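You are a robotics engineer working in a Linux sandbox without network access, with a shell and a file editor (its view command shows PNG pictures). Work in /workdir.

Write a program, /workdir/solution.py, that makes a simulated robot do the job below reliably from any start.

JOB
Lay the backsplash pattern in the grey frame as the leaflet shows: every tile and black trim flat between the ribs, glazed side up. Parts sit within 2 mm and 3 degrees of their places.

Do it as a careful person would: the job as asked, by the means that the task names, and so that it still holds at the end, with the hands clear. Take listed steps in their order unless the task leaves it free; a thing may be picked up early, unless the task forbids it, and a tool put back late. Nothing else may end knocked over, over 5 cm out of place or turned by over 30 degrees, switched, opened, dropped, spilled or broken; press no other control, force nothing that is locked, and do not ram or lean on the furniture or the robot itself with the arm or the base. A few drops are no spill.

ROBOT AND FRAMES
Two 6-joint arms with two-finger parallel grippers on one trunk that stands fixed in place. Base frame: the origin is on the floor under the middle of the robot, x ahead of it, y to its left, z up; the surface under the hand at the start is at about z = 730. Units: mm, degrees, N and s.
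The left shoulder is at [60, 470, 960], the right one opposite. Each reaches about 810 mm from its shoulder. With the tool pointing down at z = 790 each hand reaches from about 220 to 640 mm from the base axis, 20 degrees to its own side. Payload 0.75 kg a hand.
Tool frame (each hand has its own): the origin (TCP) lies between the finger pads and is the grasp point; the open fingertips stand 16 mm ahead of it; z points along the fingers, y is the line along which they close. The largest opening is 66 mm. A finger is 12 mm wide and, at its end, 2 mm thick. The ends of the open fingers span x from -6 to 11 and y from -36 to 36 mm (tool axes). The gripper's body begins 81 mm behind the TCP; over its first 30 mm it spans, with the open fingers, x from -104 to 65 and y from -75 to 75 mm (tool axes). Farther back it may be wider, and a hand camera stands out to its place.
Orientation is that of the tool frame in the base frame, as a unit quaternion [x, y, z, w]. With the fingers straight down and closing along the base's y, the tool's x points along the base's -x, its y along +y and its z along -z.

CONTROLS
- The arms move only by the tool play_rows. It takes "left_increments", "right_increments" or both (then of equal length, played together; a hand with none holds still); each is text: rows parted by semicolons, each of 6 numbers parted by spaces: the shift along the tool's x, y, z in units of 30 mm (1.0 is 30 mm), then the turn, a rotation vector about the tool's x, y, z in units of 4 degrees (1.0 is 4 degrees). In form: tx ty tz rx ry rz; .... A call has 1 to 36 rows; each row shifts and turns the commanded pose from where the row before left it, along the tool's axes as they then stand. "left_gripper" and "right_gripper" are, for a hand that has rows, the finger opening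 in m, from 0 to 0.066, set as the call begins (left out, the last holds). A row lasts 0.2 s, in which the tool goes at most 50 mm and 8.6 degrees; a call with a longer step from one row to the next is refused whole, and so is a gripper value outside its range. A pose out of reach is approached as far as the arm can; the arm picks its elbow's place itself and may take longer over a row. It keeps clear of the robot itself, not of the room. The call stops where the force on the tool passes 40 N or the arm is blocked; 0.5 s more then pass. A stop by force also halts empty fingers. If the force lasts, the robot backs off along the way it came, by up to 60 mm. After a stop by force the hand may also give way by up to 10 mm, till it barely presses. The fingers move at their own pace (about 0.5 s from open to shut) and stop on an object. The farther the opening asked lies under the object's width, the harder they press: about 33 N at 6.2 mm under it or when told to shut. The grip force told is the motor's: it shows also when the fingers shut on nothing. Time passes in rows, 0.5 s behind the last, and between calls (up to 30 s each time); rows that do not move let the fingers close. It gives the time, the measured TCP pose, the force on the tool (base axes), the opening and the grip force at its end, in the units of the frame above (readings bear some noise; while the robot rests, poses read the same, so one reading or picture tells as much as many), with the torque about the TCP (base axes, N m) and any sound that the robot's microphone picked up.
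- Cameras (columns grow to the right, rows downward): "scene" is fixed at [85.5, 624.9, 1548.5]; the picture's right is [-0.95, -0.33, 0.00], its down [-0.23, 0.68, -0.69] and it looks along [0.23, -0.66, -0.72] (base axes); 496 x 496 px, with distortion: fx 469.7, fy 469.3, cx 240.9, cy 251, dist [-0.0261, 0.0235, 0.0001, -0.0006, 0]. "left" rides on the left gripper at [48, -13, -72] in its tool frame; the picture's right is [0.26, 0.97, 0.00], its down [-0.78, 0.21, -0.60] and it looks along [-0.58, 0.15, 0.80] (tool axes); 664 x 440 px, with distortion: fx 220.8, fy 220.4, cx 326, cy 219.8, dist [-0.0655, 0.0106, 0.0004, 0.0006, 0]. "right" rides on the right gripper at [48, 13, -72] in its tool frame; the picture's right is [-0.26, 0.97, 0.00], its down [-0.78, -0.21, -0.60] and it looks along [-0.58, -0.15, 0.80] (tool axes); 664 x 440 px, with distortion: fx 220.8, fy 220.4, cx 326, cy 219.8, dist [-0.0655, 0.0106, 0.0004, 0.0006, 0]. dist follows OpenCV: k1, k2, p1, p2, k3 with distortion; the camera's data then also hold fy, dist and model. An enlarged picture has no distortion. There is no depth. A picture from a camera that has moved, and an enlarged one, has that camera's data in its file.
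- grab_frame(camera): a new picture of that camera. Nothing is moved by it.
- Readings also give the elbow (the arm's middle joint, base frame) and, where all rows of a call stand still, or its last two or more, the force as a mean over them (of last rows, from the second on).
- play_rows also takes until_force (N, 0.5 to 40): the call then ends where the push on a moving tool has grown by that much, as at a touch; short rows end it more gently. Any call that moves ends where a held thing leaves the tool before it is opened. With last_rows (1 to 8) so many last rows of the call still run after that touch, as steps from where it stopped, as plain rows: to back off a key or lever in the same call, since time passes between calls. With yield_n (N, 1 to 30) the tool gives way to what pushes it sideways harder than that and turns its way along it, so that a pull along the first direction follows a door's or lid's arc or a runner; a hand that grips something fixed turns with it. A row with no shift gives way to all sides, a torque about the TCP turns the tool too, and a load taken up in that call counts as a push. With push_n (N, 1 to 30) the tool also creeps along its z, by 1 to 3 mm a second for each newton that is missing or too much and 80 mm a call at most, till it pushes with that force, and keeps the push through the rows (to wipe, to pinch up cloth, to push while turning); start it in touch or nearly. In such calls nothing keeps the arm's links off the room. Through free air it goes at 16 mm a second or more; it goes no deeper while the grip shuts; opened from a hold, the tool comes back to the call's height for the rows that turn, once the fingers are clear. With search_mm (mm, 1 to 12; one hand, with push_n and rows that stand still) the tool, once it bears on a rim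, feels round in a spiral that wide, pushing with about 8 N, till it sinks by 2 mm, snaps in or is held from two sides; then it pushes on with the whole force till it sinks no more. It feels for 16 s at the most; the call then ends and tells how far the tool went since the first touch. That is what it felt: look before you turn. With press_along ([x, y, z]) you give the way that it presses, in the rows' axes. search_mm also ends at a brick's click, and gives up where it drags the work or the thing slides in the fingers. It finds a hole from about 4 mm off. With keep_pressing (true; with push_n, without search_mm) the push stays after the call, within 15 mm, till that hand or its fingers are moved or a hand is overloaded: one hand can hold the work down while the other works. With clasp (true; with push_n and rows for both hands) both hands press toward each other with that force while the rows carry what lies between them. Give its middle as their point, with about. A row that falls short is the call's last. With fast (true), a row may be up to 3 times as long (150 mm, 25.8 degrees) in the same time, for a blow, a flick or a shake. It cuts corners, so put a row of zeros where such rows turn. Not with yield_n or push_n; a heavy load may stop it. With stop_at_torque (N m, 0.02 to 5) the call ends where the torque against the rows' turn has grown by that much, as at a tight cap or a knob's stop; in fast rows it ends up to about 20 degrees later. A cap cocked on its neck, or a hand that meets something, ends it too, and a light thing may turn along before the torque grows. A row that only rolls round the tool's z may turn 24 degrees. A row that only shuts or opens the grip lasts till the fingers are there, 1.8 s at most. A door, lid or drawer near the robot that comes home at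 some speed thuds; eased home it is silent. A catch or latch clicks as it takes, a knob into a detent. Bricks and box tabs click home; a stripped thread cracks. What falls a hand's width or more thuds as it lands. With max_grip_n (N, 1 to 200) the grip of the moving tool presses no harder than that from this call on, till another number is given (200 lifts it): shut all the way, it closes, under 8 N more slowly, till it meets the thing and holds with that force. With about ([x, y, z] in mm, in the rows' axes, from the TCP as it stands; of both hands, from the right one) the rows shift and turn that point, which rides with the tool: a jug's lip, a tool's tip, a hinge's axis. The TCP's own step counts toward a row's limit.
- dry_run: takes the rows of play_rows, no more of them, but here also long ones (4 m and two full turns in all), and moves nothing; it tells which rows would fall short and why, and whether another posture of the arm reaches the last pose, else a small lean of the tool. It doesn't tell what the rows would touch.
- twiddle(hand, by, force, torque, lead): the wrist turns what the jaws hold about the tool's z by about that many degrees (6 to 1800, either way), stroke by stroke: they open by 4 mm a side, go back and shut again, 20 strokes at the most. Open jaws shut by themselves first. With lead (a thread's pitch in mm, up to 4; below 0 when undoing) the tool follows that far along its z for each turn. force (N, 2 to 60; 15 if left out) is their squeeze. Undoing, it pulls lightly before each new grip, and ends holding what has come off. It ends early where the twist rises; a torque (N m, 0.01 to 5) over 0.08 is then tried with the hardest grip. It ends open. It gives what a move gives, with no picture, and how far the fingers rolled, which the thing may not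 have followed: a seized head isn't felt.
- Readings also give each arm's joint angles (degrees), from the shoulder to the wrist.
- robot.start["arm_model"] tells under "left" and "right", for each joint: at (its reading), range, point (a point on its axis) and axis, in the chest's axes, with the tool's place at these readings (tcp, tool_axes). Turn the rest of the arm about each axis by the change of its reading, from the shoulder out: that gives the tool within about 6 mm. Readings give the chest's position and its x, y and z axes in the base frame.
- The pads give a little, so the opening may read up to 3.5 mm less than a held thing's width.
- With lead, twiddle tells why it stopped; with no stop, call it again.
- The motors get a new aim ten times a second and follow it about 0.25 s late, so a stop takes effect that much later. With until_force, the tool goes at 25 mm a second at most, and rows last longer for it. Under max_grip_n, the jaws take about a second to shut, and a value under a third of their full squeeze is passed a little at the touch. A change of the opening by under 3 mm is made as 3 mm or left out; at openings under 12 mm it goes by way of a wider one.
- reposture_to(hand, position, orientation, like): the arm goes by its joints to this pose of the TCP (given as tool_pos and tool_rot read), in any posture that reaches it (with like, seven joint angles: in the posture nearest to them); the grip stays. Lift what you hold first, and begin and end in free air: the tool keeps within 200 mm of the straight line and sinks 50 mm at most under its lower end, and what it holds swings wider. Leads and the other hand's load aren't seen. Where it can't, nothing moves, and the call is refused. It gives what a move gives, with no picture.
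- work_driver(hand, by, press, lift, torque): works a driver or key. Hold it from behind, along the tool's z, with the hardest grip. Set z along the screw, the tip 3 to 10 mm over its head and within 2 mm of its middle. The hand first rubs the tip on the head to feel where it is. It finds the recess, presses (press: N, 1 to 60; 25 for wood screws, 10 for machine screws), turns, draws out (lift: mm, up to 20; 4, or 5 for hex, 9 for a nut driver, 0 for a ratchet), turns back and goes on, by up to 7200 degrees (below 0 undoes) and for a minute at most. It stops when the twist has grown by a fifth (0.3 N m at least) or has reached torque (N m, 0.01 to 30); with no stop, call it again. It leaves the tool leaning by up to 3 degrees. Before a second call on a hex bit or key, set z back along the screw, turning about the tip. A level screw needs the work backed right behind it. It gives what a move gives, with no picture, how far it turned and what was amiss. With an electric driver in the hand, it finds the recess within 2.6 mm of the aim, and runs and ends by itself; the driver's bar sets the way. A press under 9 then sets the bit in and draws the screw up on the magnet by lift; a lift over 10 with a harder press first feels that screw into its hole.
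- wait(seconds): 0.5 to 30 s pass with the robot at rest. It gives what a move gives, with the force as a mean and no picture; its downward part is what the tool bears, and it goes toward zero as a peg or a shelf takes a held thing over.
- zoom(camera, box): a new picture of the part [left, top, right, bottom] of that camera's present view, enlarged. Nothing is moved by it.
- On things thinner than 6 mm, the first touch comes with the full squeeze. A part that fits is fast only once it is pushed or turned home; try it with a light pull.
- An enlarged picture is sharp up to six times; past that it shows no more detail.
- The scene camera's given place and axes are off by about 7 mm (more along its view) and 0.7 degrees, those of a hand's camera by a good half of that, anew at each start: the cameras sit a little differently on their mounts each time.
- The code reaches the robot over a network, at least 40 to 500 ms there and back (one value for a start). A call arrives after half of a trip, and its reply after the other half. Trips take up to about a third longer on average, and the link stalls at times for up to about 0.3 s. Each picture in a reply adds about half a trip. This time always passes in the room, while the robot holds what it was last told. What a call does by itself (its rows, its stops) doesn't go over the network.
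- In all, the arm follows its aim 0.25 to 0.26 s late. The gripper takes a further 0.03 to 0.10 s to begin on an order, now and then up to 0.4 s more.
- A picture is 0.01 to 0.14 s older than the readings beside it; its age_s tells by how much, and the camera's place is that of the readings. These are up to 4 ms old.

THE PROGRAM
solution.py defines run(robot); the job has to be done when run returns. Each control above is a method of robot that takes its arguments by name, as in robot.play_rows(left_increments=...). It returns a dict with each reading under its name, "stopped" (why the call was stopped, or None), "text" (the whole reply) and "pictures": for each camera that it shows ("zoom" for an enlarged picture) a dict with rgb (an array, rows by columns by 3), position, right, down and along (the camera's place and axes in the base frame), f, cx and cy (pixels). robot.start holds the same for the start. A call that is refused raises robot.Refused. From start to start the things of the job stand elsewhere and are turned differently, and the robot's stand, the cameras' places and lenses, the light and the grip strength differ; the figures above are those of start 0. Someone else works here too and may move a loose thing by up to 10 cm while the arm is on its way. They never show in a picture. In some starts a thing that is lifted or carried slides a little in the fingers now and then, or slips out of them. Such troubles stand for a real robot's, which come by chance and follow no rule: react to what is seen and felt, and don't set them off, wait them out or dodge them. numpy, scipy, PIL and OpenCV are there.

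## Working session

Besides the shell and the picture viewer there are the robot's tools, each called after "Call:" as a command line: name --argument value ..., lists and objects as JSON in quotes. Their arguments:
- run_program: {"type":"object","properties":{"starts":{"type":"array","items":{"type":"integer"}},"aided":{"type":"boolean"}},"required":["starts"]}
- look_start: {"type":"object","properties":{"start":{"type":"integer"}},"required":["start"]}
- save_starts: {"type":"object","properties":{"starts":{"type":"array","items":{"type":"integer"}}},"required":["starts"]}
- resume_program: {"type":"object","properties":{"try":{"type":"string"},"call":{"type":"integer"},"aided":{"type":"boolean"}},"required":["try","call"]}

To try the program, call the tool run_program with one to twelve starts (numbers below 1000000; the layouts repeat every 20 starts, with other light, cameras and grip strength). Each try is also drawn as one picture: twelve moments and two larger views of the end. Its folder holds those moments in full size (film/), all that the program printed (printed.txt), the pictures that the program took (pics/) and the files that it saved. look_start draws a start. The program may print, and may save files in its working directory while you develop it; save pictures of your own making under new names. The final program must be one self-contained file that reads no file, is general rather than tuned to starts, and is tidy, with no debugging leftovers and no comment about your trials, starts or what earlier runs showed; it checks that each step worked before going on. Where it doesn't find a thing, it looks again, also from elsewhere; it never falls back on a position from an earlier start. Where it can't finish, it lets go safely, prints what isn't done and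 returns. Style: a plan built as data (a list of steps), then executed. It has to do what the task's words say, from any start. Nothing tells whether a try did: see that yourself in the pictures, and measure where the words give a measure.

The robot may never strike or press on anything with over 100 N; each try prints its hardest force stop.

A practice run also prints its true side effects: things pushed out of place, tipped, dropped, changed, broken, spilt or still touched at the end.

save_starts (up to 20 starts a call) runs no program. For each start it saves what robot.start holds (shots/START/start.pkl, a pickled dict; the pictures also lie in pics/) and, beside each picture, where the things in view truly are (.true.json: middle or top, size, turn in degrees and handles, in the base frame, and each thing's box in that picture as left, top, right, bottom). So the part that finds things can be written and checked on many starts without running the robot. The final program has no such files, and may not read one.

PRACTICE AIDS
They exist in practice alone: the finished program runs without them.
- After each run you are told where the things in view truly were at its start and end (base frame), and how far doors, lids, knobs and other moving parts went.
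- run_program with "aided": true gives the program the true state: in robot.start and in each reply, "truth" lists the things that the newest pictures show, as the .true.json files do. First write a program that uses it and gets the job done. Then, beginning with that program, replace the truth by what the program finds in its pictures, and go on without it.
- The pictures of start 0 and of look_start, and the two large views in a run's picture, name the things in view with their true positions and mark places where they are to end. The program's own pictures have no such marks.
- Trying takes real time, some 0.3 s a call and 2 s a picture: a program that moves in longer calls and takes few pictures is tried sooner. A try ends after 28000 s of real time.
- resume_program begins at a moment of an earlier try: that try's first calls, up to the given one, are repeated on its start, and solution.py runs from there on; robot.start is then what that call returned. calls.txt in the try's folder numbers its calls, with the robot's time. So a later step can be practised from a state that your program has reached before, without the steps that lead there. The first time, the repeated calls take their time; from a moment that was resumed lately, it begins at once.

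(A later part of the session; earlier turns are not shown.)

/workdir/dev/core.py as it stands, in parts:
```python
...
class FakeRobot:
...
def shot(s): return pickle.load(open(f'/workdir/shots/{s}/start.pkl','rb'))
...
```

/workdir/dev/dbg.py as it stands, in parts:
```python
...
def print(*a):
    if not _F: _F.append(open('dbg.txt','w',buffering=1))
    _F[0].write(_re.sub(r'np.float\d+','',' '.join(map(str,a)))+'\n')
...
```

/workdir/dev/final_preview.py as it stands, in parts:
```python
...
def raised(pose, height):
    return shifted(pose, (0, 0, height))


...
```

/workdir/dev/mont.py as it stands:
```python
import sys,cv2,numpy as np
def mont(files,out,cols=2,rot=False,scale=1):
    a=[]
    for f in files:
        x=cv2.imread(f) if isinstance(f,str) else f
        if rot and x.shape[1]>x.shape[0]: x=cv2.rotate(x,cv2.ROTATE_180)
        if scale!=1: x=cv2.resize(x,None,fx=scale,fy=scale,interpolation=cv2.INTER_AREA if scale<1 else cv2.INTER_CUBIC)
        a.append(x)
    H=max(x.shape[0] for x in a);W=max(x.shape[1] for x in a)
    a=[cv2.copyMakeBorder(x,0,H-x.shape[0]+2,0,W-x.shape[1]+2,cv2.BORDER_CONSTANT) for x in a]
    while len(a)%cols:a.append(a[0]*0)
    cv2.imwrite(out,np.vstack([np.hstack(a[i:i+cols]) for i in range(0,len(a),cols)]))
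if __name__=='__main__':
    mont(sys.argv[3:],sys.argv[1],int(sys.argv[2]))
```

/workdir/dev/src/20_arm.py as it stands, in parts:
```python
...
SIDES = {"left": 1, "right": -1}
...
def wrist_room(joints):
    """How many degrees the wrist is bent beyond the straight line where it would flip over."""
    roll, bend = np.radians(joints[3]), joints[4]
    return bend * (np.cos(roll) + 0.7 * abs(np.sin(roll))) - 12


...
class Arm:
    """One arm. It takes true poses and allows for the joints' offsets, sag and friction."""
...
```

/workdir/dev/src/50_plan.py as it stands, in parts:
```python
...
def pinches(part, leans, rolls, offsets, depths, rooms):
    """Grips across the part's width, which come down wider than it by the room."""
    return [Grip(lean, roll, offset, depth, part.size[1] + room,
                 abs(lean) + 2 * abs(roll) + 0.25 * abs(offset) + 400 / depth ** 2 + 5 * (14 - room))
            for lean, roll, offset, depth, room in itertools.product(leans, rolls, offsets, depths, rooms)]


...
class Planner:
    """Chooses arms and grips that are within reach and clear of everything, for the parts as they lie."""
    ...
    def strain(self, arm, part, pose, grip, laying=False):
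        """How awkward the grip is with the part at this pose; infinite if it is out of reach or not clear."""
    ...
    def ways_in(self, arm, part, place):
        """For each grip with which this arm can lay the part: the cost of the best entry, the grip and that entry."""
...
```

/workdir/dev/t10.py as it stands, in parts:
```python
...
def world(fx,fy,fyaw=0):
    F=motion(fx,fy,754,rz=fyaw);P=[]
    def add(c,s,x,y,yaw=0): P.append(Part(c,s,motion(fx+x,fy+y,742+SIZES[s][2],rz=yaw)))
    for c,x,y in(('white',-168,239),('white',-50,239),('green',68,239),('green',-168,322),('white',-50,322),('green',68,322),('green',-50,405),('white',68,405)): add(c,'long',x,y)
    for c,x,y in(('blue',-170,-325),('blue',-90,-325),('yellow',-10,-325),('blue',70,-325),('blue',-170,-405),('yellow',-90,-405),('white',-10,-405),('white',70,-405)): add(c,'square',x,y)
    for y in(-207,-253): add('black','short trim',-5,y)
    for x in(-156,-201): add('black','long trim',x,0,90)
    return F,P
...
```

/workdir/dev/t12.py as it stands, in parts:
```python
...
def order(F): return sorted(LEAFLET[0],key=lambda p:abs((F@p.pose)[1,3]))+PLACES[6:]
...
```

```bash
cd /workdir/dev; cat src/45_parts.py; cat q119.py; cat q120.py; cat q122.py
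```

```text
@dataclass(eq=False)
class Part:
    """A tile or trim. Its pose has the origin in the middle of the upper face and x along the long side. A trim that
    has fallen over has its glaze toward y (fallen is 1) or away from it (-1); a fallen tile has it underneath. A stray
    part has left the spot where it lay at first. A laid part has a place, and a seat: its pose in the frame."""
    colour: str
    shape: str
    pose: np.ndarray
    fallen: int = 0
    stray: bool = False
    place: Place = None
    seat: np.ndarray = None

    @property
    def kind(self):
        return self.colour, self.shape

    @property
    def face(self):
        return "clay" if self.fallen else self.colour

    @property
    def size(self):
        length, width, height = SIZES[self.shape]
        return np.array((length, height, width) if self.fallen and self.is_trim else (length, width, height))

    @property
    def is_trim(self):
        return "trim" in self.shape

    @property
    def turns(self):
        """The turns after which it has the same outline."""
        return (0, 90, 180, 270) if self.shape == "square" else (0, 180)

    @property
    def view_yaws(self):
        """The hand's yaws for a picture of all of it: a trim lies across the picture."""
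        return [wrap(heading(self.pose) + turn) for turn in (90, -90)] if self.is_trim else [0]

    def contains(self, points, grow=0.0):
        inside = apply(inv(self.pose), points) + (0, 0, self.size[2] / 2)
        return np.all(np.abs(inside) < self.size / 2 + grow, axis=-1)

    def spans(self, points, grow=0.0):
        """Which of the points lie above or below it."""
        return np.all(np.abs(apply(inv(self.pose), points)[..., :2]) < self.size[:2] / 2 + grow, axis=-1)

    def blocks(self, eye, points):
        """Which of the points it hides from the eye."""
        start, ends = (apply(inv(self.pose), p) + (0, 0, self.size[2] / 2) for p in (eye, points))
        half = self.size / 2 + (2.0, 2.0, 0.3)
        crossings = (np.array([-half, half])[:, None] - start) / (ends - start + 1e-9)
        return crossings.min(0).max(1) < np.minimum(crossings.max(0).min(1), 1.0)

    def corners(self, grow=0.0):
        length, width = self.size[:2] / 2 + grow
        return box_corners((-length, length), (-width, width), (0, -self.size[2]))

    def grid(self, grow=0.0, z=0.0):
        """Points all over its upper face, or a level parallel to it."""
        return box_corners(*(np.linspace(-half, half, int(half / 4) + 2) for half in self.size[:2] / 2 + grow), (z,))

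    def solid(self, view, grow=2.0):
        """Its corners in the camera's frame."""
        return apply(view.from_base @ self.pose, self.corners(grow))

    def nearest_turn(self, pose):
        """That turn of the pose which is nearest to its own."""
        turned = (pose @ motion(rz=turn) for turn in self.turns)
        return min(turned, key=lambda pose: abs(heading(inv(pose) @ self.pose)))

    def offsets_from(self, pose):
        """How far its upper corners lie from where they would at that pose: along, across and in height."""
        corners = self.corners()[::2]
        return apply(inv(self.nearest_turn(pose)) @ self.pose, corners) - corners


GLAZE_DEPTH, GLAZE_RADIUS, GLAZE_INSET, CLAY_INSET = 2.7, 1.5, 0.1, 0.8
# Lightnesses at which black glaze may part from the shadows beside it.
SHADOW_LEVELS = (-0.7, -0.9)


def outline(part, eye):
    """Points on the outline of the rounded glaze, or of a fallen part's clay, as seen from this point, and the
    outline's directions."""
    points, directions = sample_lines(rectangle(*part.size[:2]), 3.0 if part.is_trim else 2.0, 2.5, 14)
    outward, up = np.cross(directions, (0, 0, 1)), np.array([0.0, 0.0, 1.0])
    facing = (((eye - points) * outward).sum(1) > 0)[:, None]
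    if part.fallen and not part.is_trim:
        return points - CLAY_INSET * outward - facing * (part.size[2] - GLAZE_DEPTH) * up, directions
    if part.fallen:
        glazed = outward[:, 1:2] * part.fallen > 0.5
        return points - np.where(glazed, GLAZE_DEPTH * outward, facing * part.size[2] * up), directions
    centres = points - GLAZE_RADIUS * (outward + up)
    across = np.cross(directions, eye - centres)
    across /= norm(across, axis=1)[:, None]
    return np.where(facing, points - GLAZE_DEPTH * up - GLAZE_INSET * outward,
                    centres + GLAZE_RADIUS * across), directions


def glaze_response(profiles):
    """A drop in contrast with the glaze just inside it and, preferably, none outside."""
    contrast, likeness = np.moveaxis(profiles, -1, 0)
    inside = np.max([np.roll(likeness, k, axis=1) for k in (3, 4, 5, 6)], 0)
    outside = np.min([np.roll(likeness, -k, axis=1) for k in (3, 4, 5, 6)], 0)
    return -gaussian_filter1d(contrast, 1.6, axis=1, order=1) * inside * (1 - 0.5 * outside)


def visible_edges(part, eye):
    """The part's edges as seen from this point: for each colour that they bound, points and directions. White glaze
    fades into the shade on a tile's side, and black into the shadow at a trim's ends: there the clay is taken."""
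    points, directions = outline(part, eye)
    (length, width, height), side = part.size, int(np.sign(eye[1]))
    if part.face == "white":
        facing = (np.cross(directions, (0, 0, 1)) * (eye - points)).sum(1) > 0.003 * eye @ eye
        return [("shaded white" if part.place else "white", points[~facing], directions[~facing]),
                ("clay", points[facing], -directions[facing])]
    if part.face != "black" or abs(eye[1]) < 0.27 * eye[2] + width / 2:
        return [(part.face, points, directions)]
    levels = -GLAZE_DEPTH, RIB_HEIGHT - height
    ends = [[(end * (length / 2 - CLAY_INSET), side * width / 2, z) for z in levels[::end * side]]
            for end in (1, -1) if end * eye[0] < length / 2]
    lengthwise = np.abs(directions[:, 0]) > 0.5
    return [("black", points[lengthwise], directions[lengthwise]), ("clay", *sample_lines(ends, 0.7, 2.0))]


def part_edges(view, part, pose, hidden, others=(), into=np.eye(4)):
    """The edges of a part at about this pose in the camera, as those of a model in which it has the pose into."""
    camera = inv(view.from_base)
    for colour, points, directions in visible_edges(part, inv(pose)[:3, 3]):
        in_base, shown = apply(camera @ pose, points), np.ones(len(points), bool)
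        for other in others:
            if other is not part:
                shown &= ~other.blocks(camera[:3, 3], in_base)
        yield Edges(apply(into, points[shown]), directions[shown] @ into[:3, :3].T, view.glaze(colour),
                    glaze_response, hidden)


def fit_part(view, part, pose, prior, others):
    """The part's pose in the camera, from a guess with this covariance. Against others of its colour it has no edge,
    except where it lies on them and shows its side."""
    alike, eye = [other for other in others if other.face == part.face], inv(pose)[:3, 3]
    beside = [other for other in alike if other.pose[2, 3] > part.pose[2, 3] - 6]
    plain = cv2.erode(np.uint8(view.glaze(part.face)[..., 1] > 0.5), np.ones((7, 7), np.uint8)) > 0
    behind, near = (view.covered([other.solid(view, 0.0) for other in group], margin=1) for group in (alike, beside))
    hidden = behind & plain | near | view.covered()
    points, directions = (values[::2] for values in outline(part, eye))
    outward = np.cross(directions, eye - points) * 2.5 / view.focal
    glaze = (view.glaze(part.face)[..., 1] - 0.5) * ~hidden
    rim = np.vstack([points - outward, points + outward]), np.repeat([1.0, -0.8], len(points))
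    stages = [(width, [(blurred(glaze, blur), *rim)]) for width, blur in ((1, 5), (0.5, 3), (0.25, 2), (0.1, 1.5))]
    fits = []
    for start, first_reaches in ((pose, (5, 4)), (search(view, pose, prior, stages, count=400), (10, 6))):
        for reaches in (first_reaches, (4, 3, 2)):
            edges = list(part_edges(view, part, start, hidden, others))
            fit = fit_edges(view, start, prior, edges, reaches, pose, swell=0.7 if part.is_trim else 0.01)
            start = fit.pose
        fits.append(fit)
    return max(fits, key=lambda fit: fit.agreeing)


def likeness_along(view, part, pose, colour, y, z=0.0):
    """How like this colour the picture is along a line that runs the length of the part."""
    line = np.linspace((-0.45 * part.size[0], y, z), (0.45 * part.size[0], y, z), 30)
    return view.at(view.glaze(colour)[..., 1], view.project(apply(pose, line))).mean()


def locate(view, part, doubt, others, from_base):
    """Corrects a part's pose by a picture, and finds out on which side a fallen trim has its glaze. Returns the
    fit, or None if the part is not there."""
    options = []
    for side in (1, -1) if part.fallen and part.is_trim else (part.fallen,):
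        fit = fit_part(view, replace(part, fallen=side), from_base @ part.pose, doubt, others)
        line = (part.colour, side * (part.size[1] - GLAZE_DEPTH) / 2) if part.is_trim else (part.face, 0.0)
        glaze = likeness_along(view, part, fit.pose, *line)
        options.append((fit.support + 2 * glaze, fit, side, glaze))
    _, fit, side, glaze = max(options, key=first)
    say("locate", part.shape, [(round(a, 2), f.agreeing, f.visible, s) for a, f, s, _ in options], twist(inv(from_base @ part.pose) @ fit.pose))  # DEV
    if fit.support < 0.6 or fit.agreeing < 25 or glaze < 0.2 and norm(fit.pose[:3, 3]) < 230:
        return None
    part.pose, part.fallen = inv(from_base) @ fit.pose, side
    return fit


def bed(part, frame, others):
    """Puts a guessed part level on what lies under it. Returns the doubt about that pose."""
    spots = apply(part.pose, part.grid(-2))
    on_frame = frame[2, 3] + RIB_HEIGHT * (np.arange(len(spots)) % 2)
    levels = np.where(over_frame(frame, spots), on_frame, BOARD_Z)
    for other in others:
        levels = np.where(other.spans(spots, 1.5), np.maximum(levels, other.pose[2, 3]), levels)
    span = np.ptp(levels)
    part.pose = motion(*part.pose[:2, 3], levels.max() - span / 3 + part.size[2], rz=heading(part.pose))
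    pitch, roll = 0.15 + 0.6 * np.degrees(span / part.size[:2])
    return spread(25 if part.is_trim and part.stray else 5, 5, 0.5 + span / 3, 0.1 if part.is_trim else roll, pitch, 4)


def guesses(view, blank, frame, board, known):
    """Parts like the blank that could explain patches of its colour in this picture which no known part does. All
    parts show clay, but only on their sides. A tile that lies on its own colour gives itself away by its side, which
    is a blemish on the tiles under it."""
    camera, (length, width, _) = inv(view.from_base), blank.size
    fringe = cv2.dilate(view.covered().astype(np.uint8), np.ones((5, 5), np.uint8)) > 0
    alike = [part for part in known if blank.face in (part.face, "clay")]
    faces = view.covered([part.solid(view, 2.5 if blank.fallen else -3.0)[::2]
                          for part in alike if part.place and not part.is_trim], margin=0)
    explained = view.covered([part.solid(view) for part in alike]) & ~(faces & (blank.face == "clay"))
    like = view.glaze(blank.face)[..., 1] > 0.5
    upright_tile = not (blank.is_trim or blank.fallen)
    patches, blemishes = opened(like & ~explained, 3), opened(faces & ~like & ~fringe & upright_tile, 2)
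    scores = np.where(patches, 1.0, np.where(explained & (like | blank.is_trim), 0.0, -1.0))
    masks = [opened(patches & (view.hues[..., 2] < level), 3) for level in SHADOW_LEVELS if blank.face == "black"]
    for pixels in itertools.chain(*map(contours, [patches | blemishes, *masks])):
        rays = np.c_[(pixels - view.centre) / view.focal, np.ones(len(pixels))] @ camera[:3, :3].T
        cut_off = view.at(fringe, pixels).any() and not (blank.stray and blank.is_trim)
        if len(pixels) < 30 or cut_off or rays[:, 2].max() > -0.4:
            continue
        part = replace(blank, pose=motion(z=FLOOR_Z))
        for _ in range(2):
            rim = (camera[:2, 3] + rays[:, :2] * (part.pose[2, 3] - camera[2, 3]) / rays[:, 2:]).astype(np.float32)
            middle, sides, yaw = cv2.minAreaRect(rim)
            part.pose = motion(*middle, part.pose[2, 3], rz=yaw + 90 * (sides[0] < sides[1]))
            bed(part, frame, known)
        share = cv2.contourArea(rim) / (length * width)
        least, most = 0.03 if upright_tile else 0.2, 2.0 if blank.fallen else 1.4
        if (not least < share < most or max(sides) > 1.15 * np.hypot(length, width)
                or not (on_board(board, part.pose[:3, 3]) or over_frame(frame, part.pose[:3, 3]))):
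            continue
        if share < 0.8 or max(sides) < 0.92 * length:
            flanks = sample_lines(rectangle(length, width, -6.0), 3.0, 1.0)[0]
            stages = [(narrow, [(blurred(scores, 0.5 + 2 * narrow), part.grid(-2), 1.0),
                                (blurred(blemishes, 0.5 + 3 * narrow), flanks, 1.0)]) for narrow in (1, 0.4, 0.15)]
            along, across, turn = (length / 4, width / 4, 2) if part.is_trim else (20, 20, 50)
            doubt = spread(along, across, 0.1, 0.1, 0.1, turn)
            part.pose = camera @ search(view, view.from_base @ part.pose, doubt, stages)
        yield part


def has_its_length(view, part, pose):
    """Whether a long trim shows more of its face than a short one has, or a short one is seen to end at both ends."""
    def seen(start, end, like):
        pixels = view.project(apply(pose, np.linspace((start, 0, 0), (end, 0, 0), 60)))
        return np.mean(((view.at(view.glaze(part.face)[..., 1], pixels) > 0.5) == like) & ~view.at(hidden, pixels))

    half, hidden = part.size[0] / 2, view.covered()
    if part.shape == "long trim":
        return seen(-half, half, True) > 0.68
    return min(seen(end * (half + 10), end * (half + 55), False) for end in (1, -1)) > 0.3


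def is_new(view, part, fit, frame, known):
    """Whether the fit shows a part that is not known yet. The frame's shaded rim, or the glaze of a trim that lies on
    its side, can pass for an upright trim: a true one has clay on its near side and none beyond it."""
    near, half_width = np.sign(inv(fit.pose)[1, 3]), part.size[1] / 2
    clay_beyond, clay_below = (likeness_along(view, part, fit.pose, "clay", *spot)
                               for spot in ((-near * (half_width + 6), 0), (near * half_width, -10)))
    underside = apply(part.pose, part.grid(-2, -part.size[2]))
    by_the_rim = part.stray and over_frame(frame, apply(part.pose, part.grid(15))).any()
    return (fit.support > 0.78 and fit.agreeing > 0.35 * len(outline(part, np.ones(3))[0])
            and np.mean(over_frame(frame, underside) & (underside[:, 2] < FLOOR_Z - 7)) < 0.1
            and not any(other.spans(apply(part.pose, part.grid()), 3).mean() > 0.75
                        for other in known if other.colour == part.colour)
            and (not part.is_trim or has_its_length(view, part, fit.pose))
            and not (part.face == "black" and (clay_beyond > 0.5 or by_the_rim and clay_below < 0.3)))
# far row: is there a way in, for each calibration?
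from t12 import *
cal=pickle.load(open('calibs.pkl','rb'))
arms={h:Arm(FakeRobot(shot(0)),h) for h in SIDES}
for fx,fy in ((555,40),(555,90)):
    C=Counter();costs=[]
    for name,off,d,_ in cal:
        for h in SIDES: arms[h].offsets=off[h]
        F,P=world(fx+d[0],fy+d[1],d[3]);F=raised(F,d[2]);r='';cs=[]
        for place in order(F)[:3]:
            part=next(p for p in P if p.kind==place.kind and not p.place)
            pl=Planner(list(arms.values()),F,F,P,Counter());w=sorted(((w[0]+w[1].cost,a.side[0],w[1].lean,w[2].roll,tuple(w[2].toward)) for a in arms.values() for w in pl.ways_in(a,part,place)))
            r+='.' if w else 'X';cs.append(w[0][0] if w else 999)
            part.pose=F@place.pose;part.place=place;part.seat=place.pose
        C[r]+=1;costs.append(cs)
    print(fx,fy,C,np.percentile(costs,[10,50,90],axis=0).round().tolist())
import glob,re,collections
C=collections.defaultdict(collections.Counter);bad=[]
for f in sorted(glob.glob('/workdir/runs/03[4-9]*/dbg.txt')+glob.glob('/workdir/runs/04*/dbg.txt')):
    L=open(f).read().split('\n');idx=[i for i,l in enumerate(L) if 'STEP' in l]+[len(L)]
    for a,b in zip(idx,idx[1:]):
        m=re.search(r'STEP (.* tile .*) lay (\w+) (\d+)/.*array\(\[ ?(-?\d), +(-?\d)\]\), (\d+), (-?\d+)',L[a])
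        if not m: continue
        seg=L[a+1:b];seats=[l for l in seg if 'SEAT '+m[1] in l]
        if not seats or any('stopped' in l for l in seg): continue
        again=b<len(L) and m[1] in L[b] or any('Could not' in l for l in seg)
        key=(int(m[6]),int(m[3])>=27);C[key][bool(again)]+=1
        if again: bad.append((f.split('/')[3],m[1][-15:],m[3],m[4],m[5],m[6],m[7],[l for l in seg if 'gap' in l][-1][:50],seats[-1].split(m[1])[1][:70],L[b][-60:] if b<len(L) else 'END'))
for k in sorted(C): print(k,dict(C[k]))
for b in bad: print(*b)
from core import *
import re
rows=[]
for f in sorted(glob.glob('/workdir/runs/03[6-9]*/dbg.txt')+glob.glob('/workdir/runs/04*/dbg.txt')):
    d=os.path.dirname(f)
    try: log,notes=pickle.load(open(d+'/log.pkl','rb'))
    except Exception: continue
    if notes[-1]['n']>=len(log) or log[notes[-1]['n']][0]!='grab_frame' or not log[0][2].get('truth'): continue
    L=open(f).read().split('\n');idx=[i for i,l in enumerate(L) if 'STEP' in l]+[len(L)]
    for a,b in zip(idx,idx[1:]):
        m=re.search(r'STEP (.* tile .*) lay (\w+) (\d+)/.*call (\d+) .*array\(\[ ?(-?\d), +(-?\d)\]\), (\d+), (-?\d+)',L[a])
        if not m: continue
        gaps=[l for l in L[a+1:b] if 'gap' in l]
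        if not gaps or 'seated' not in gaps[-1] or any('stopped' in l for l in L[a+1:b]): continue
        gap=np.array(re.search(r'\[(.*)\]',gaps[-1])[1].split(),float);place=PL[m[1]];c=int(m[4])
        laid=[n for n in notes if n['n']>c and n['tag']=='laid']
        if not laid: continue
        nt=[n for n in notes if c<n['n']<laid[0]['n'] and n['tag']=='seated'][-1];t=log[nt['n']][2].get('truth') or []
        fr=[x for l in log[:nt['n']+1] for x in l[2].get('truth') or [] if 'frame' in x['name']][-1];F=motion(*fr['centre'][:2],754,rz=wrap(fr['yaw']+90,180))
        part=Part(place.colour,place.shape,None);seat=motion(place.x,place.y,12,rz=int(m[8]));e=Entry(seat,np.array([int(m[5]),int(m[6])]),int(m[7]),np.degrees(3.8/part.size[0]),None)
        est=apply(F@e.pose(part,gap),(0,0,-6));t=[x for x in t if 'tile' in x['name'] and norm(x['centre']-est)<12]
        if not t: continue
        err=(F@seat)[:3,:3].T@(t[0]['centre']-est)
        H=np.array([re.search(r'\[(.*)\]',l)[1].split() for l in L[a+1:b] if l.startswith('   held')],float);Pm=np.array([re.search(r'\[(.*)\]',l)[1].split() for l in L[a+1:b] if l.startswith('   part')],float);rows.append((d.split('/')[-1],nt['n'],place.colour,place.shape,int(m[3]),int(m[7]),int(m[5]),err,gap,H[0][:3],H[1:].sum(0)[:3],Pm[0][:3],Pm[1][:3],m[2]))
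pickle.dump(rows,open('seated.pkl','wb'));print(len(rows))
for col in('blue','white','green','yellow'):
  for lo,hi in((0,10),(10,24),(24,40)):
    E=np.array([r[7] for r in rows if r[2]==col and lo<=r[4]<hi])
    if len(E): print(col,lo,len(E),'mean',E.mean(0),'sd',E.std(0),'max x',E[:,0].max().round(1),E[:,0].min().round(1))
for r in sorted(rows,key=lambda r:-abs(r[7][0]))[:25]: print(*r)
```

```bash
cd /workdir/dev; cp -r src src_old14; cat ed.py; cat mk.sh; cat t12.py | head -60; cat q123.py
```

```text
def sub(f,a,b,n=1):
    s=open('/workdir/dev/src/'+f).read(); assert s.count(a)==n,(f,a,s.count(a)); open('/workdir/dev/src/'+f,'w').write(s.replace(a,b))
def between(f,a,b,new):
    s=open('/workdir/dev/src/'+f).read(); i=s.index(a); j=s.index(b,i) if b else len(s); open('/workdir/dev/src/'+f,'w').write(s[:i]+new+s[j:])
#!/bin/sh
# dev build: sources + harness + experiment
cd /workdir/dev; cat src/[0-9]*.py dbg.py "$@" > ../solution.py; python3 -c "import ast;ast.parse(open('../solution.py').read())"
from t10 import *
def order(F): return sorted(LEAFLET[0],key=lambda p:abs((F@p.pose)[1,3]))+PLACES[6:]
if __name__=='__main__':
  arms={h:Arm(FakeRobot(shot(0)),h) for h in SIDES}
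  for fx,fy,*fa in eval(sys.argv[1]):
    F,P=world(fx,fy,*fa);print('==',fx,fy);T=time.time()
    for place in order(F)[:int(sys.argv[2])]:
        t=time.time();out=play(arms,F,P,place);print(f'{place.name[-15:]:10s} {time.time()-t:4.1f}s',out)
import pickle,numpy as np
np.set_printoptions(precision=2,suppress=True,linewidth=200)
R=pickle.load(open('seated.pkl','rb'))
for lo,hi in((0,10),(10,24),(24,40)):
  for sh in('square','long'):
    r=[x for x in R if lo<=x[4]<hi and x[3]==sh and abs(x[10][2])<1.5];e=np.array([x[7][0] for x in r]);h=np.array([x[9][0] for x in r]);h2=np.array([x[10][0] for x in r]);hz=np.array([x[9][2] for x in r])
    A=np.c_[np.ones(len(r)),h,hz,h2];c=np.linalg.lstsq(A,e,rcond=None)[0]
    print(lo,sh,len(r),'lifted jump',np.array([h.mean(),h.std(),hz.mean(),hz.std()]),'err',np.array([e.mean(),e.std()]),'coef',c,'resid',(e-A@c).std().round(2))
```

```bash
cd /workdir/dev; cat src/60_cell.py; sed -n '/^def fit_edges/,$p' src/30_view.py
```

```text
# ---------------------------------------------------------------- looking

FLOOR_SPOTS = box_corners(np.arange(-1.5, 2) * GRID, np.arange(-2.5, 3) * GRID, (0,))
# The views for the calibration: the arm, the point of the frame, the distance and the hand's yaw. The first comes
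# again at the end, which shows whether the frame has stayed where it was.
CALIBRATION_VIEWS = [(side, (x, y * sign, 0), distance, yaw * sign) for side, sign in SIDES.items()
                     for x, y, distance, yaw in ((-40, 40, 200, -10), (-20, 70, 170, -70), (-60, 20, 150, 10))]
CALIBRATION_VIEWS += CALIBRATION_VIEWS[:1]
# Where the cameras look for loose parts, from the frame's middle: first the likely spots, then the whole board.
LIKELY_SPOTS = [(-110, 340), (-60, 250), (30, 330), (-170, -40), (-110, -340), (-60, -230), (10, -360)]
BOARD_SPOTS = list(itertools.product((-180, -60, 60), range(-420, 421, 105)))
# How far a seated part's corners may seem to be from their places: along, across and in height. A close look tells
# the height well, and what lies flat on the floor there is within the play of the ribs.
AT_A_GLANCE, SEATED_TILE, SEATED_TRIM = (PLAY + 0.9, PLAY + 0.9, 2.4), (4.0, 4.0, 2.4), (10.0, 4.0, 2.8)


def seat_tolerance(part):
    return SEATED_TRIM if part.is_trim else SEATED_TILE


class Failure(Exception):
    """A step that did not work."""


class Cell:
    """The robot, and what it knows about the frame and the parts."""

    def __init__(self, robot):
        self.robot = robot
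        self.arms = {side: Arm(robot, side) for side in SIDES}
        self.calibration = Calibration(self.arms)
        self.parts = []
        self.board = None

    @property
    def frame(self):
        return self.calibration.frame

    @property
    def laid(self):
        return [part for part in self.parts if part.place]

    @property
    def missing(self):
        return Counter(place.kind for place in PLACES) - Counter(part.kind for part in self.parts)

    def others(self, part):
        return [other for other in self.parts if other is not part]

    def look(self, arm, tag=""):
        view = View(arm, self.robot.grab_frame(camera=arm.side)["pictures"][arm.side])
        snap(self, arm, tag)  # DEV
        return view

    def travel(self, arm, goal, **options):
        stopped = arm.travel(goal, **options)
        if stopped:
            raise Failure(f"the {arm.side} arm stopped on its way: {stopped}")

    def use(self, side):
        """This arm, with the other one out of its way. If that one is stopped, it tries again from higher up."""
        for other in self.arms.values():
            spot = parking(other.side)
            if other.side != side and norm((other.pose - spot)[:3, 3]) > 30 and other.travel(spot):
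                self.travel(other, spot)
        return self.arms[side]

    def look_at(self, target, distance, yaws=(0,), side=None, slant=0):
        """A picture of this point, by the given or else the nearer arm; None if neither can get a view of it."""
        for arm in sorted(self.arms.values(), key=lambda arm: (arm.side != side, norm(target - shoulder(arm.side)))):
            pose = viewpoint(arm, target, distance, yaws, slant)
            if pose is not None and not self.use(arm.side).travel(pose, opening=FULL_OPENING):
                return self.look(arm, "at")
        return None

    def see_frame(self, view, doubt=0.0):
        """The frame's pose in this picture, which also corrects the calibration. None if the frame is not where
        it is expected, or not within about doubt of there."""
        if view is None:
            return None
        pose, prior = self.calibration.expect(view)
        fit = fit_frame(view, pose, prior + spread(doubt, doubt, 0, 0, 0, doubt / 5), self.parts)
        say("frame", view.arm.side, fit.agreeing, fit.visible, "moved", twist(inv(pose) @ fit.pose))  # DEV
        surprise = np.abs(twist(inv(pose) @ fit.pose)[[0, 1, 5]])
        excess = (surprise - 3 * np.sqrt(np.diag(prior)[[0, 1, 5]])).max()
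        tolerated = np.inf if doubt else 0 if norm(pose[:3, 3]) > 330 else 10 if fit.support > 0.8 else 3
        if fit.support < 0.65 or fit.agreeing < 60 or excess > tolerated:
            return None
        if excess > 0:
            self.calibration.loosen(norm(surprise[:2]), surprise[2])
        self.calibration.update(view, fit)
        for part in self.laid:
            part.pose = self.frame @ part.seat
        return inv(view.from_base) @ fit.pose

    def find_frame(self):
        """Searches for the frame from high above, in case it has been moved."""
        for spot in ((-20, 0, 0), (-20, 90, 0), (-20, -90, 0), (-100, 0, 0)):
            if self.see_frame(self.look_at(apply(self.frame, spot), 300), doubt=50) is not None:
                return
        raise Failure("the frame is not to be found")

    def measure(self, view, frame, part, doubt):
        """Corrects a part's pose by a picture, against the frame's pose in it if that is known. Returns the doubt
        that is left, or None if the picture does not show the part."""
        correction = np.eye(4) if frame is None else frame @ inv(self.frame)
        fit = view and locate(view, part, doubt, self.others(part), view.from_base @ correction)
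        if fit is None:
            return None
        view_error = spread(0.4, 0.4, 0.3, 0.1, 0.1, 0.1) * (1 if frame is not None else 16)
        return inv(inv(doubt) + fit.information / 4) + view_error

    def inspect(self, part, doubt, side=None, slants=(15, 50)):
        """Measures a part from close by, from above and aslant. Returns the doubt that is left."""
        left = None
        for slant in slants:
            view = self.look_at(part.pose[:3, 3], 120 + 0.22 * part.size[0], part.view_yaws, side, slant)
            now = self.measure(view, self.see_frame(view), part, doubt if left is None else left)
            left = left if now is None else now
        if left is None:
            raise Failure("the part is not where it should be")
        return left

    def confirm_seat(self, part, place, doubt, tolerance):
        """Whether the part, as measured, lies flat in its place. If so, it counts as laid."""
        seat = part.nearest_turn(self.frame @ place.pose)
        say("SEAT", place.name, np.abs(part.offsets_from(seat)).max(0), twist(inv(seat) @ part.pose), np.sqrt(np.diag(doubt)), truth(self, part, place.pose))  # DEV
        if part.fallen or np.any(np.abs(part.offsets_from(seat)) > tolerance):
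            return False
        error = twist(inv(seat) @ part.pose)
        x, y, *_, yaw = error - doubt[:, 2:5] @ np.linalg.solve(doubt[2:5, 2:5], error[2:5])
        part.pose = seat @ motion(*np.clip((x, y), -PLAY, PLAY), rz=yaw)
        part.place, part.seat = place, inv(self.frame) @ part.pose
        return True

    def check_seat(self, part, place, view=None, side=None, along=0.0):
        """Looks whether a part lies flat in its place; if it does not, the part's pose is known afterwards.
        A tile may be cleared by a picture at hand, the more readily if it has been seen flat there before. The part
        may be off by about so much along its length."""
        doubt = spread(3 + along, 3, 2.5, 0.1, 0.9, 1.2) if part.is_trim else spread(2 + along, 2, 2, 3, 3, 2)
        glance = spread(1.5, 1.5, 0.5, 0.5, 0.4, 2) if part.place else doubt
        part.place = None
        frame, expected = self.see_frame(view), part.pose
        left = None if frame is None else self.measure(view, frame, part, glance)
        if left is not None and max(left[0, 0], left[1, 1]) < 2.5 and self.confirm_seat(part, place, left, AT_A_GLANCE):
            return True
        part.pose = expected
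        left = self.inspect(part, doubt, side)
        return self.confirm_seat(part, place, left, seat_tolerance(part))

    def is_filled(self, place):
        """Whether a part is laid in this place. One that has slipped out of the fingers straight into it counts."""
        for part in self.parts:
            if part.kind == place.kind and not part.place:
                if np.all(np.abs(part.offsets_from(self.frame @ place.pose)) <= seat_tolerance(part)):
                    with suppress(Failure):
                        self.check_seat(part, place)
        return any(part.place == place for part in self.parts)

    def calibrate_by(self, side, spot, distance, yaw):
        view = self.look_at(apply(self.frame, spot), distance, (yaw,), side)
        seen = self.see_frame(view) is not None
        if seen and view.arm.grey is None:
            floor = view.project(apply(view.from_base @ self.frame, FLOOR_SPOTS))
            view.arm.grey = np.median(view.at(view.rgb, floor[~view.at(view.covered(), floor)]), 0)
        return seen

    def calibrate(self):
        """Finds the frame, and from its ribs how the arms and their cameras truly stand."""
        views = [View(arm, self.robot.start["pictures"][side]) for side, arm in self.arms.items()]
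        for arm, at_start in zip(self.arms.values(), views):
            arm.reposture(parking(arm.side))
            fits = [locate_fingers(view, level) for view in (at_start, self.look(arm)) for level in (85, 125)]
            arm.mount_error = twist(camera_mount(arm.side) @ max(fits, key=lambda fit: fit.support).pose)
            say("fingers", arm.mount_error, [round(fit.support, 2) for fit in fits])  # DEV
        seen = inv(views[0].from_base) @ fit_frame(views[0], *self.calibration.expect(views[0]), []).pose
        self.calibration.frame_state[:2] = seen[:2, 3]
        self.calibration.doubt_all(20)
        for _ in range(4):
            if all(self.calibrate_by(*view) for view in CALIBRATION_VIEWS):
                return self.locate_board(views[0])
            self.calibration.doubt_all(20)
            self.find_frame()
        raise Failure("the views of the frame do not agree")

    def locate_board(self, first_view):
        """The board lies round the spot where the frame stood in the first picture; it may have been moved since."""
        fits = [fit_frame(first_view, first_view.from_base @ self.frame, spread(shift, shift, 2, 1, 1, shift / 6), [])
                for shift in (8, 50)]
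        stood = inv(first_view.from_base) @ max(fits, key=lambda fit: fit.support).pose
        self.board = motion(*stood[:2, 3], FLOOR_Z)
        say("board", self.board[:2, 3], "frame", self.frame[:2, 3], [round(fit.support, 2) for fit in fits])  # DEV

    def discover(self, view, stray):
        """Takes note of those missing parts that lie in this picture: the ones that stand on the bare board or, after
        a close look, strays in any position."""
        for fallen, shape, colour in itertools.product(range(1 + stray), SIZES, GLAZES):
            blank = Part(colour, shape, None, fallen, stray)
            for part in guesses(view, blank, self.frame, self.board, self.parts) if blank.kind in self.missing else ():
                if part.kind not in self.missing:
                    break
                doubt = bed(part, self.frame, self.parts)
                fit = locate(view, part, doubt, self.parts, view.from_base)
                on_bare_board = part.pose[2, 3] < BOARD_Z + part.size[2] + 3 and tilt(part.pose) < 3
                if fit and (stray or on_bare_board) and is_new(view, part, fit, self.frame, self.parts):
                    with suppress(Failure):
                        if stray:
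                            self.inspect(part, doubt)
                        say("   found", part.colour, part.shape, part.fallen, twist(part.pose))  # DEV
                        self.parts.append(part)

    def survey(self, lost=None):
        """Looks over the board until every part is accounted for, first of all where this one was lost."""
        spots = [apply(self.frame, (*spot, 0)) for spot in LIKELY_SPOTS + BOARD_SPOTS]
        looks = []
        if lost:
            near = np.array([*lost.pose[:2, 3], FLOOR_Z])
            spots.sort(key=lambda spot: norm(spot - near))
            looks = [(near, distance, lost.view_yaws, None, slant) for distance, slant in ((240, 0), (300, 20))]
        for number, look in enumerate(looks + [(spot, 330, yaws) for yaws in ((0,), (90, -90)) for spot in spots]):
            view = self.missing and self.look_at(*look)
            if view:
                self.discover(view, stray=bool(lost or self.laid) or number >= len(LIKELY_SPOTS))
        say("survey missing", dict(self.missing), len(self.parts))  # DEV

    def look_for(self, *parts):
        """Forgets where these parts were, and finds the frame and all that is missing anew."""
        self.parts = [part for part in self.parts if part not in parts]
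        self.find_frame()
        self.survey(*parts[-1:])
def fit_edges(view, pose, prior, edge_sets, reaches, expected=None, swell=0.01):
    """Adjusts a model's pose to its edges. The prior is a covariance about the expected pose, in the model's frame.
    All edges together may seem to lie farther in or out than they do, by about swell pixels."""
    expected = pose if expected is None else expected
    stiffness, bias = block_diag(inv(prior), swell ** -2), 0.0
    for reach in reaches:
        counts, *marks = zip(*(edges.find(view, pose, reach) for edges in edge_sets))
        slops = np.repeat([edges.slop for edges in edge_sets], [len(points) for points in marks[0]])
        points, pixels, normals = map(np.vstack, marks)
        for _ in range(4):
            seen = apply(pose, points)
            noise = np.hypot(1, 2 * slops * view.focal / seen[:, 2])
            misses = ((view.project(seen) - pixels) * normals).sum(1) + bias
            jacobian = np.c_[pixel_slopes(view, pose, points, normals), np.ones(len(points))]
            weighted = jacobian.T * (2 / (noise ** 2 + (6 * misses / reach) ** 2))
            information = weighted @ jacobian
            pull = weighted @ misses + stiffness @ np.r_[twist(inv(expected) @ pose), bias]
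            change = -np.linalg.solve(information + stiffness, pull)
            pose, bias = pose @ motion(*change[:6]), bias + change[6]
    shared = np.outer(information[:6, 6], information[6, :6]) / (information + stiffness)[6, 6]
    agreeing = int((np.abs(misses) < noise * min(1.5, 0.5 * reaches[-1])).sum())
    return Fit(pose, information[:6, :6] - shared, agreeing, sum(counts))


def search(view, pose, prior, stages, seed=0, count=1500):
    """Random search, ever narrower, for the pose that puts each stage's weighted points on its image's high values."""
    random, root, best = np.random.default_rng(seed), np.linalg.cholesky(prior), np.zeros((1, 6))
    for width, terms in stages:
        trials = best[random.integers(len(best), size=count)] + random.normal(size=(count, 6)) @ root.T * width
        turns = Rotation.from_rotvec(trials[:, 3:], degrees=True).as_matrix()
        scores = 0
        for image, points, weights in terms:
            placed = points @ turns.transpose(0, 2, 1) + trials[:, None, :3]
            scores = scores + (view.at(image, view.project(apply(pose, placed))) * weights).sum(1)
        best = trials[np.argsort(-scores)[:20]]
    return pose @ motion(*best[0])


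def blurred(image, sigma):
    return cv2.GaussianBlur(image.astype(np.float32), (0, 0), sigma)


def contours(mask):
    return [contour[:, 0].astype(float) for contour in cv2.findContours(mask, cv2.RETR_LIST, cv2.CHAIN_APPROX_NONE)[0]]


def opened(mask, size):
    """The mask without what is thinner than this many pixels."""
    return cv2.morphologyEx(np.uint8(mask), cv2.MORPH_OPEN, np.ones((size, size), np.uint8))


def locate_fingers(view, level):
    """The tool frame as the camera truly sees it, from the outlines of the fingers, which are darker than the level."""
    outline = [TIP_OUTER + 28 * EDGE_OUTER, TIP_OUTER, TIP_NEAR, TIP_FAR, TIP_FAR + 30 * EDGE_FAR]
    lines = []
    for sign in (1, -1):
        corners = on_finger(outline, sign, view.opening)[::sign]
        lines += zip(corners, corners[1:])
    points, directions = sample_lines(lines, 1.0, 0.6)
    outward = np.cross(directions, apply(inv(view.from_tool), np.zeros(3)) - points)
    outward /= norm(outward, axis=1)[:, None]
    dark = -np.tanh(3 * (view.light - np.log(level))) * (1 - view.outside)
    pairs, weights = np.vstack([points - outward, points + outward])[::3], np.repeat([1, -1], len(points))[::3]
    scale = view.focal / 220
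    stages = [(width, [(blurred(dark, blur * scale), pairs, weights)]) for width, blur in ((1, 3), (0.4, 2), (0.15, 1))]
    prior = spread(5, 4, 5, 0.4, 0.4, 0.4)
    nominal = inv(camera_mount(view.arm.side))
    edges = Edges(points, directions, -view.rgb.mean(2), falling_response(20), view.outside > 0)
    return fit_edges(view, search(view, nominal, prior, stages), prior, [edges], (6, 4, 3, 3), nominal)
```

```bash
cd /workdir/dev; cat core.py | head -30; cat t10.py | head -40; cat > q124.py <<'E'
# far row: is there a way in, for each calibration? with options
from t12 import *
import sys
G=Planner.strain.__globals__
lim,offs,leans=float(sys.argv[1]),eval(sys.argv[2]),eval(sys.argv[3])
def within_limits(joints, margin):
    _, lift, elbow, _, bend, spin = joints
    return (lift < lim - margin and 30 + 2 * margin < elbow < 165 and bend < 122 - margin and abs(spin) < 165 and wrist_room(joints) > 0)
G['within_limits']=within_limits
def laying_grips(part):
    return pinches(part, leans, (0,), offs, (5.0,), (14,))
G['laying_grips']=laying_grips
cal=pickle.load(open('calibs.pkl','rb'))[::2]
arms={h:Arm(FakeRobot(shot(0)),h) for h in SIDES}
for fx,fy in ((555,40),(555,90)):
    C=Counter();costs=[];D=Counter()
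    for name,off,d,_ in cal:
        for h in SIDES: arms[h].offsets=off[h]
        F,P=world(fx+d[0],fy+d[1],d[3]);F=raised(F,d[2]);r='';cs=[]
        for place in order(F)[:3]:
            part=next(p for p in P if p.kind==place.kind and not p.place)
            pl=Planner(list(arms.values()),F,F,P,Counter());w=sorted(((w[0]+w[1].cost,a.side[0],w[1].lean,w[1].offset,w[2].roll,tuple(w[2].toward.tolist())) for a in arms.values() for w in pl.ways_in(a,part,place)))
            r+='.' if w else 'X';cs.append(w[0][0] if w else 999)
            if w and len(r)==1: D[w[0][1:]]+=1
            part.pose=F@place.pose;part.place=place;part.seat=place.pose
        C[r]+=1;costs.append(cs)
    print(sys.argv[1:],fx,fy,C,np.percentile(costs,[10,50,90],axis=0).round().tolist());print('   ',D.most_common(12))
E
(python3 q124.py 68 "(0,)" "(0,8,16,22,27,31,35,38)" > /tmp/o1 &  python3 q124.py 69.5 "(0,)" "(0,8,16,22,27,31,35,38)" > /tmp/o2; wait; python3 q124.py 69.5 "(0,-8)" "(0,8,16,22,27,31,35,38)" > /tmp/o3 & python3 q124.py 69.5 "(0,)" "(0,8,16,22,27,31,35,38,41)" > /tmp/o4; wait); cat /tmp/o1 /tmp/o2 /tmp/o3 /tmp/o4
```

```text
import glob,os,pickle,json,sys,time
_d=os.path.dirname(os.path.abspath(__file__))
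for _f in sorted(glob.glob(_d+'/src/[0-9]*.py')): exec(compile(open(_f).read(),_f,'exec'))
from mont import mont
np.set_printoptions(precision=2,suppress=True,linewidth=200)
class FakeRobot:
    def __init__(s,start): s.start=start
def bgr(v,k=1): return cv2.resize(v.rgb[...,::-1].astype(np.uint8),None,fx=k,fy=k,interpolation=cv2.INTER_CUBIC)
def dots(v,im,X,col=(0,0,255),k=1):
    for u in v.project(X[X[:,2]>10]):
        if abs(u).max()<5000: cv2.circle(im,tuple((((u+.5)*k-.5)*16).astype(int)),10,col,-1,cv2.LINE_AA,4)
    return im
def outl(im,m,col=(0,255,0)):
    cv2.drawContours(im,cv2.findContours(m.astype(np.uint8),cv2.RETR_LIST,cv2.CHAIN_APPROX_NONE)[0],-1,col,1);return im
def shot(s): return pickle.load(open(f'/workdir/shots/{s}/start.pkl','rb'))
class Run:
    def __init__(s,n,st=None):
        s.dir=glob.glob(f'/workdir/runs/{n:03d}_start{"*" if st is None else st}')[0];s.log,s.notes=pickle.load(open(s.dir+'/log.pkl','rb'))
        import re;m=re.findall(r'^calls (\d+)',open((glob.glob(s.dir+'/dbg.txt')+[s.dir+'/printed.txt'])[0]).read(),re.M);k=int(m[-1])+1-len(s.log) if m else 0
        grabs=[i for i,l in enumerate(s.log) if l[0]=='grab_frame']
        if len(grabs)==len(s.notes):
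            for i,nt in list(zip(grabs,s.notes))[::-1]: nt['i']=i
            out=[];last=0
            for nt in s.notes:
                seg=s.log[last:nt['i']+1];last=nt['i']+1;pad=nt['n']+1-len(out)-len(seg);out+=(seg[:1]+[('x',{},{},0)]*pad+seg[1:]) if len(seg)>1 else [('x',{},{},0)]*pad+seg
            s.log=out+s.log[last:]
        else: s.log=s.log[:1]+[('x',{},{},0)]*k+s.log[1:]
    def note(s,n): return [x for x in s.notes if x['n']==n][0]
    def picture(s,i,cam=None):
        k=cam or list(s.log[i][2]['pictures'])[0];p=dict(s.log[i][2]['pictures'][k]);p['rgb']=cv2.imread(s.file(i,k))[...,::-1].copy();return p
from core import *
def world(fx,fy,fyaw=0):
    F=motion(fx,fy,754,rz=fyaw);P=[]
    def add(c,s,x,y,yaw=0): P.append(Part(c,s,motion(fx+x,fy+y,742+SIZES[s][2],rz=yaw)))
    for c,x,y in(('white',-168,239),('white',-50,239),('green',68,239),('green',-168,322),('white',-50,322),('green',68,322),('green',-50,405),('white',68,405)): add(c,'long',x,y)
    for c,x,y in(('blue',-170,-325),('blue',-90,-325),('yellow',-10,-325),('blue',70,-325),('blue',-170,-405),('yellow',-90,-405),('white',-10,-405),('white',70,-405)): add(c,'square',x,y)
    for y in(-207,-253): add('black','short trim',-5,y)
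    for x in(-156,-201): add('black','long trim',x,0,90)
    return F,P
def play(arms,F,P,place):
    out=''
    for k in range(5):
        s=Planner(list(arms.values()),F,motion(*F[:3,3]),P,Counter()).next_step(place)
        if not s:
            out+=' NONE';p=[p for p in P if not p.place and p.kind==place.kind][0];break
        g=s.grip;p=s.part;p.stray=True;out+=f' | {s.action} {s.arm.side[0]} {g.lean}/{g.roll}/{g.offset:.0f}/{g.depth} c{s.cost:.0f} e{s.arm.joints_for(p.pose@motion(rz=s.turn)@g.tool)[2]:.0f}'
        if s.action=='lay':
            e=s.target;out+=f' dir {np.int8(e.direction)} yaw {heading(e.seat):.0f} roll {e.roll} out {e.slack[0]:.0f} q {s.arm.joints_for(F@e.pose(p,(*e.slack,0))@g.tool).round()[[1,2,5]]}'
            if not p.is_trim: break
            p.pose=F@replace(e,roll=0).pose(p,(e.slack[0],0,0))
        elif s.action=='put_down': p.pose=s.target;out+=f' at {twist(inv(F)@p.pose)[[0,1,2,5]].round()}'
        elif s.action=="stand_up": p.pose=s.target[1].target;p.fallen=0;out+=f" taker {s.target[1].grip.lean} at {twist(inv(F)@p.pose)[[0,1,2,5]].round()}"
        else:
            out+=f' by {s.target:.0f}';p.pose=p.pose@motion(rz=s.turn)@motion(s.target)
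            if norm((p.pose-F@place.pose)[:2,3])<8: break
    p.pose=F@place.pose;p.place=place;p.seat=place.pose;p.fallen=0
    return out
if __name__=='__main__':
  arms={h:Arm(FakeRobot(shot(0)),h) for h in SIDES}
  for fx,fy,*fa in eval(sys.argv[1]):
    F,P=world(fx,fy,*fa);print('==',fx,fy);T=time.time()
    for place in PLACES:
        t=time.time();out=play(arms,F,P,place)
        if len(sys.argv)>2 or 'trim' in place.name or 'NONE' in out: print(f'{place.name[-18:]:10s} {time.time()-t:4.1f}s',out)
        elif ' at ' in out: print('h',end='')
    print('total',round(time.time()-T))
['68', '(0,)', '(0,8,16,22,27,31,35,38)'] 555 40 Counter({'...': 42, 'X..': 16}) [[83.0, 75.0, 60.0], [91.0, 78.0, 64.0], [999.0, 81.0, 66.0]]
    [(('l', 38, 0, 21, (-1, 1)), 41), (('l', 35, 0, 21, (-1, 1)), 1)]
['68', '(0,)', '(0,8,16,22,27,31,35,38)'] 555 90 Counter({'...': 46, 'X..': 12}) [[82.0, 76.0, 59.0], [89.0, 79.0, 63.0], [999.0, 82.0, 66.0]]
    [(('l', 38, 0, 21, (-1, 1)), 37), (('l', 35, 0, 21, (-1, 1)), 6), (('r', 35, 0, 21, (-1, -1)), 2), (('r', 38, 0, 21, (-1, -1)), 1)]
['69.5', '(0,)', '(0,8,16,22,27,31,35,38)'] 555 40 Counter({'...': 58}) [[83.0, 75.0, 60.0], [91.0, 78.0, 64.0], [97.0, 81.0, 66.0]]
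    [(('l', 38, 0, 21, (-1, 1)), 57), (('l', 35, 0, 21, (-1, 1)), 1)]
['69.5', '(0,)', '(0,8,16,22,27,31,35,38)'] 555 90 Counter({'...': 58}) [[82.0, 76.0, 59.0], [89.0, 79.0, 63.0], [95.0, 82.0, 66.0]]
    [(('l', 38, 0, 21, (-1, 1)), 49), (('l', 35, 0, 21, (-1, 1)), 6), (('r', 35, 0, 21, (-1, -1)), 2), (('r', 38, 0, 21, (-1, -1)), 1)]
['69.5', '(0,-8)', '(0,8,16,22,27,31,35,38)'] 555 40 Counter({'...': 58}) [[80.0, 73.0, 59.0], [86.0, 76.0, 63.0], [92.0, 78.0, 65.0]]
    [(('l', 38, -8, 21, (-1, 1)), 38), (('l', 35, -8, 21, (-1, 1)), 13), (('l', 31, -8, 21, (-1, 1)), 7)]
['69.5', '(0,-8)', '(0,8,16,22,27,31,35,38)'] 555 90 Counter({'...': 58}) [[79.0, 74.0, 58.0], [85.0, 77.0, 62.0], [90.0, 80.0, 64.0]]
    [(('l', 38, -8, 21, (-1, 1)), 34), (('l', 31, -8, 21, (-1, 1)), 11), (('l', 35, -8, 21, (-1, 1)), 10), (('r', 31, -8, 21, (-1, -1)), 2), (('r', 35, -8, 21, (-1, -1)), 1)]
['69.5', '(0,)', '(0,8,16,22,27,31,35,38,41)'] 555 40 Counter({'...': 58}) [[83.0, 75.0, 60.0], [91.0, 78.0, 64.0], [97.0, 81.0, 66.0]]
    [(('l', 38, 0, 21, (-1, 1)), 40), (('l', 41, 0, 21, (-1, 1)), 17), (('l', 35, 0, 21, (-1, 1)), 1)]
['69.5', '(0,)', '(0,8,16,22,27,31,35,38,41)'] 555 90 Counter({'...': 58}) [[82.0, 76.0, 59.0], [89.0, 79.0, 63.0], [95.0, 82.0, 66.0]]
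    [(('l', 38, 0, 21, (-1, 1)), 39), (('l', 41, 0, 21, (-1, 1)), 10), (('l', 35, 0, 21, (-1, 1)), 6), (('r', 35, 0, 21, (-1, -1)), 2), (('r', 38, 0, 21, (-1, -1)), 1)]
```

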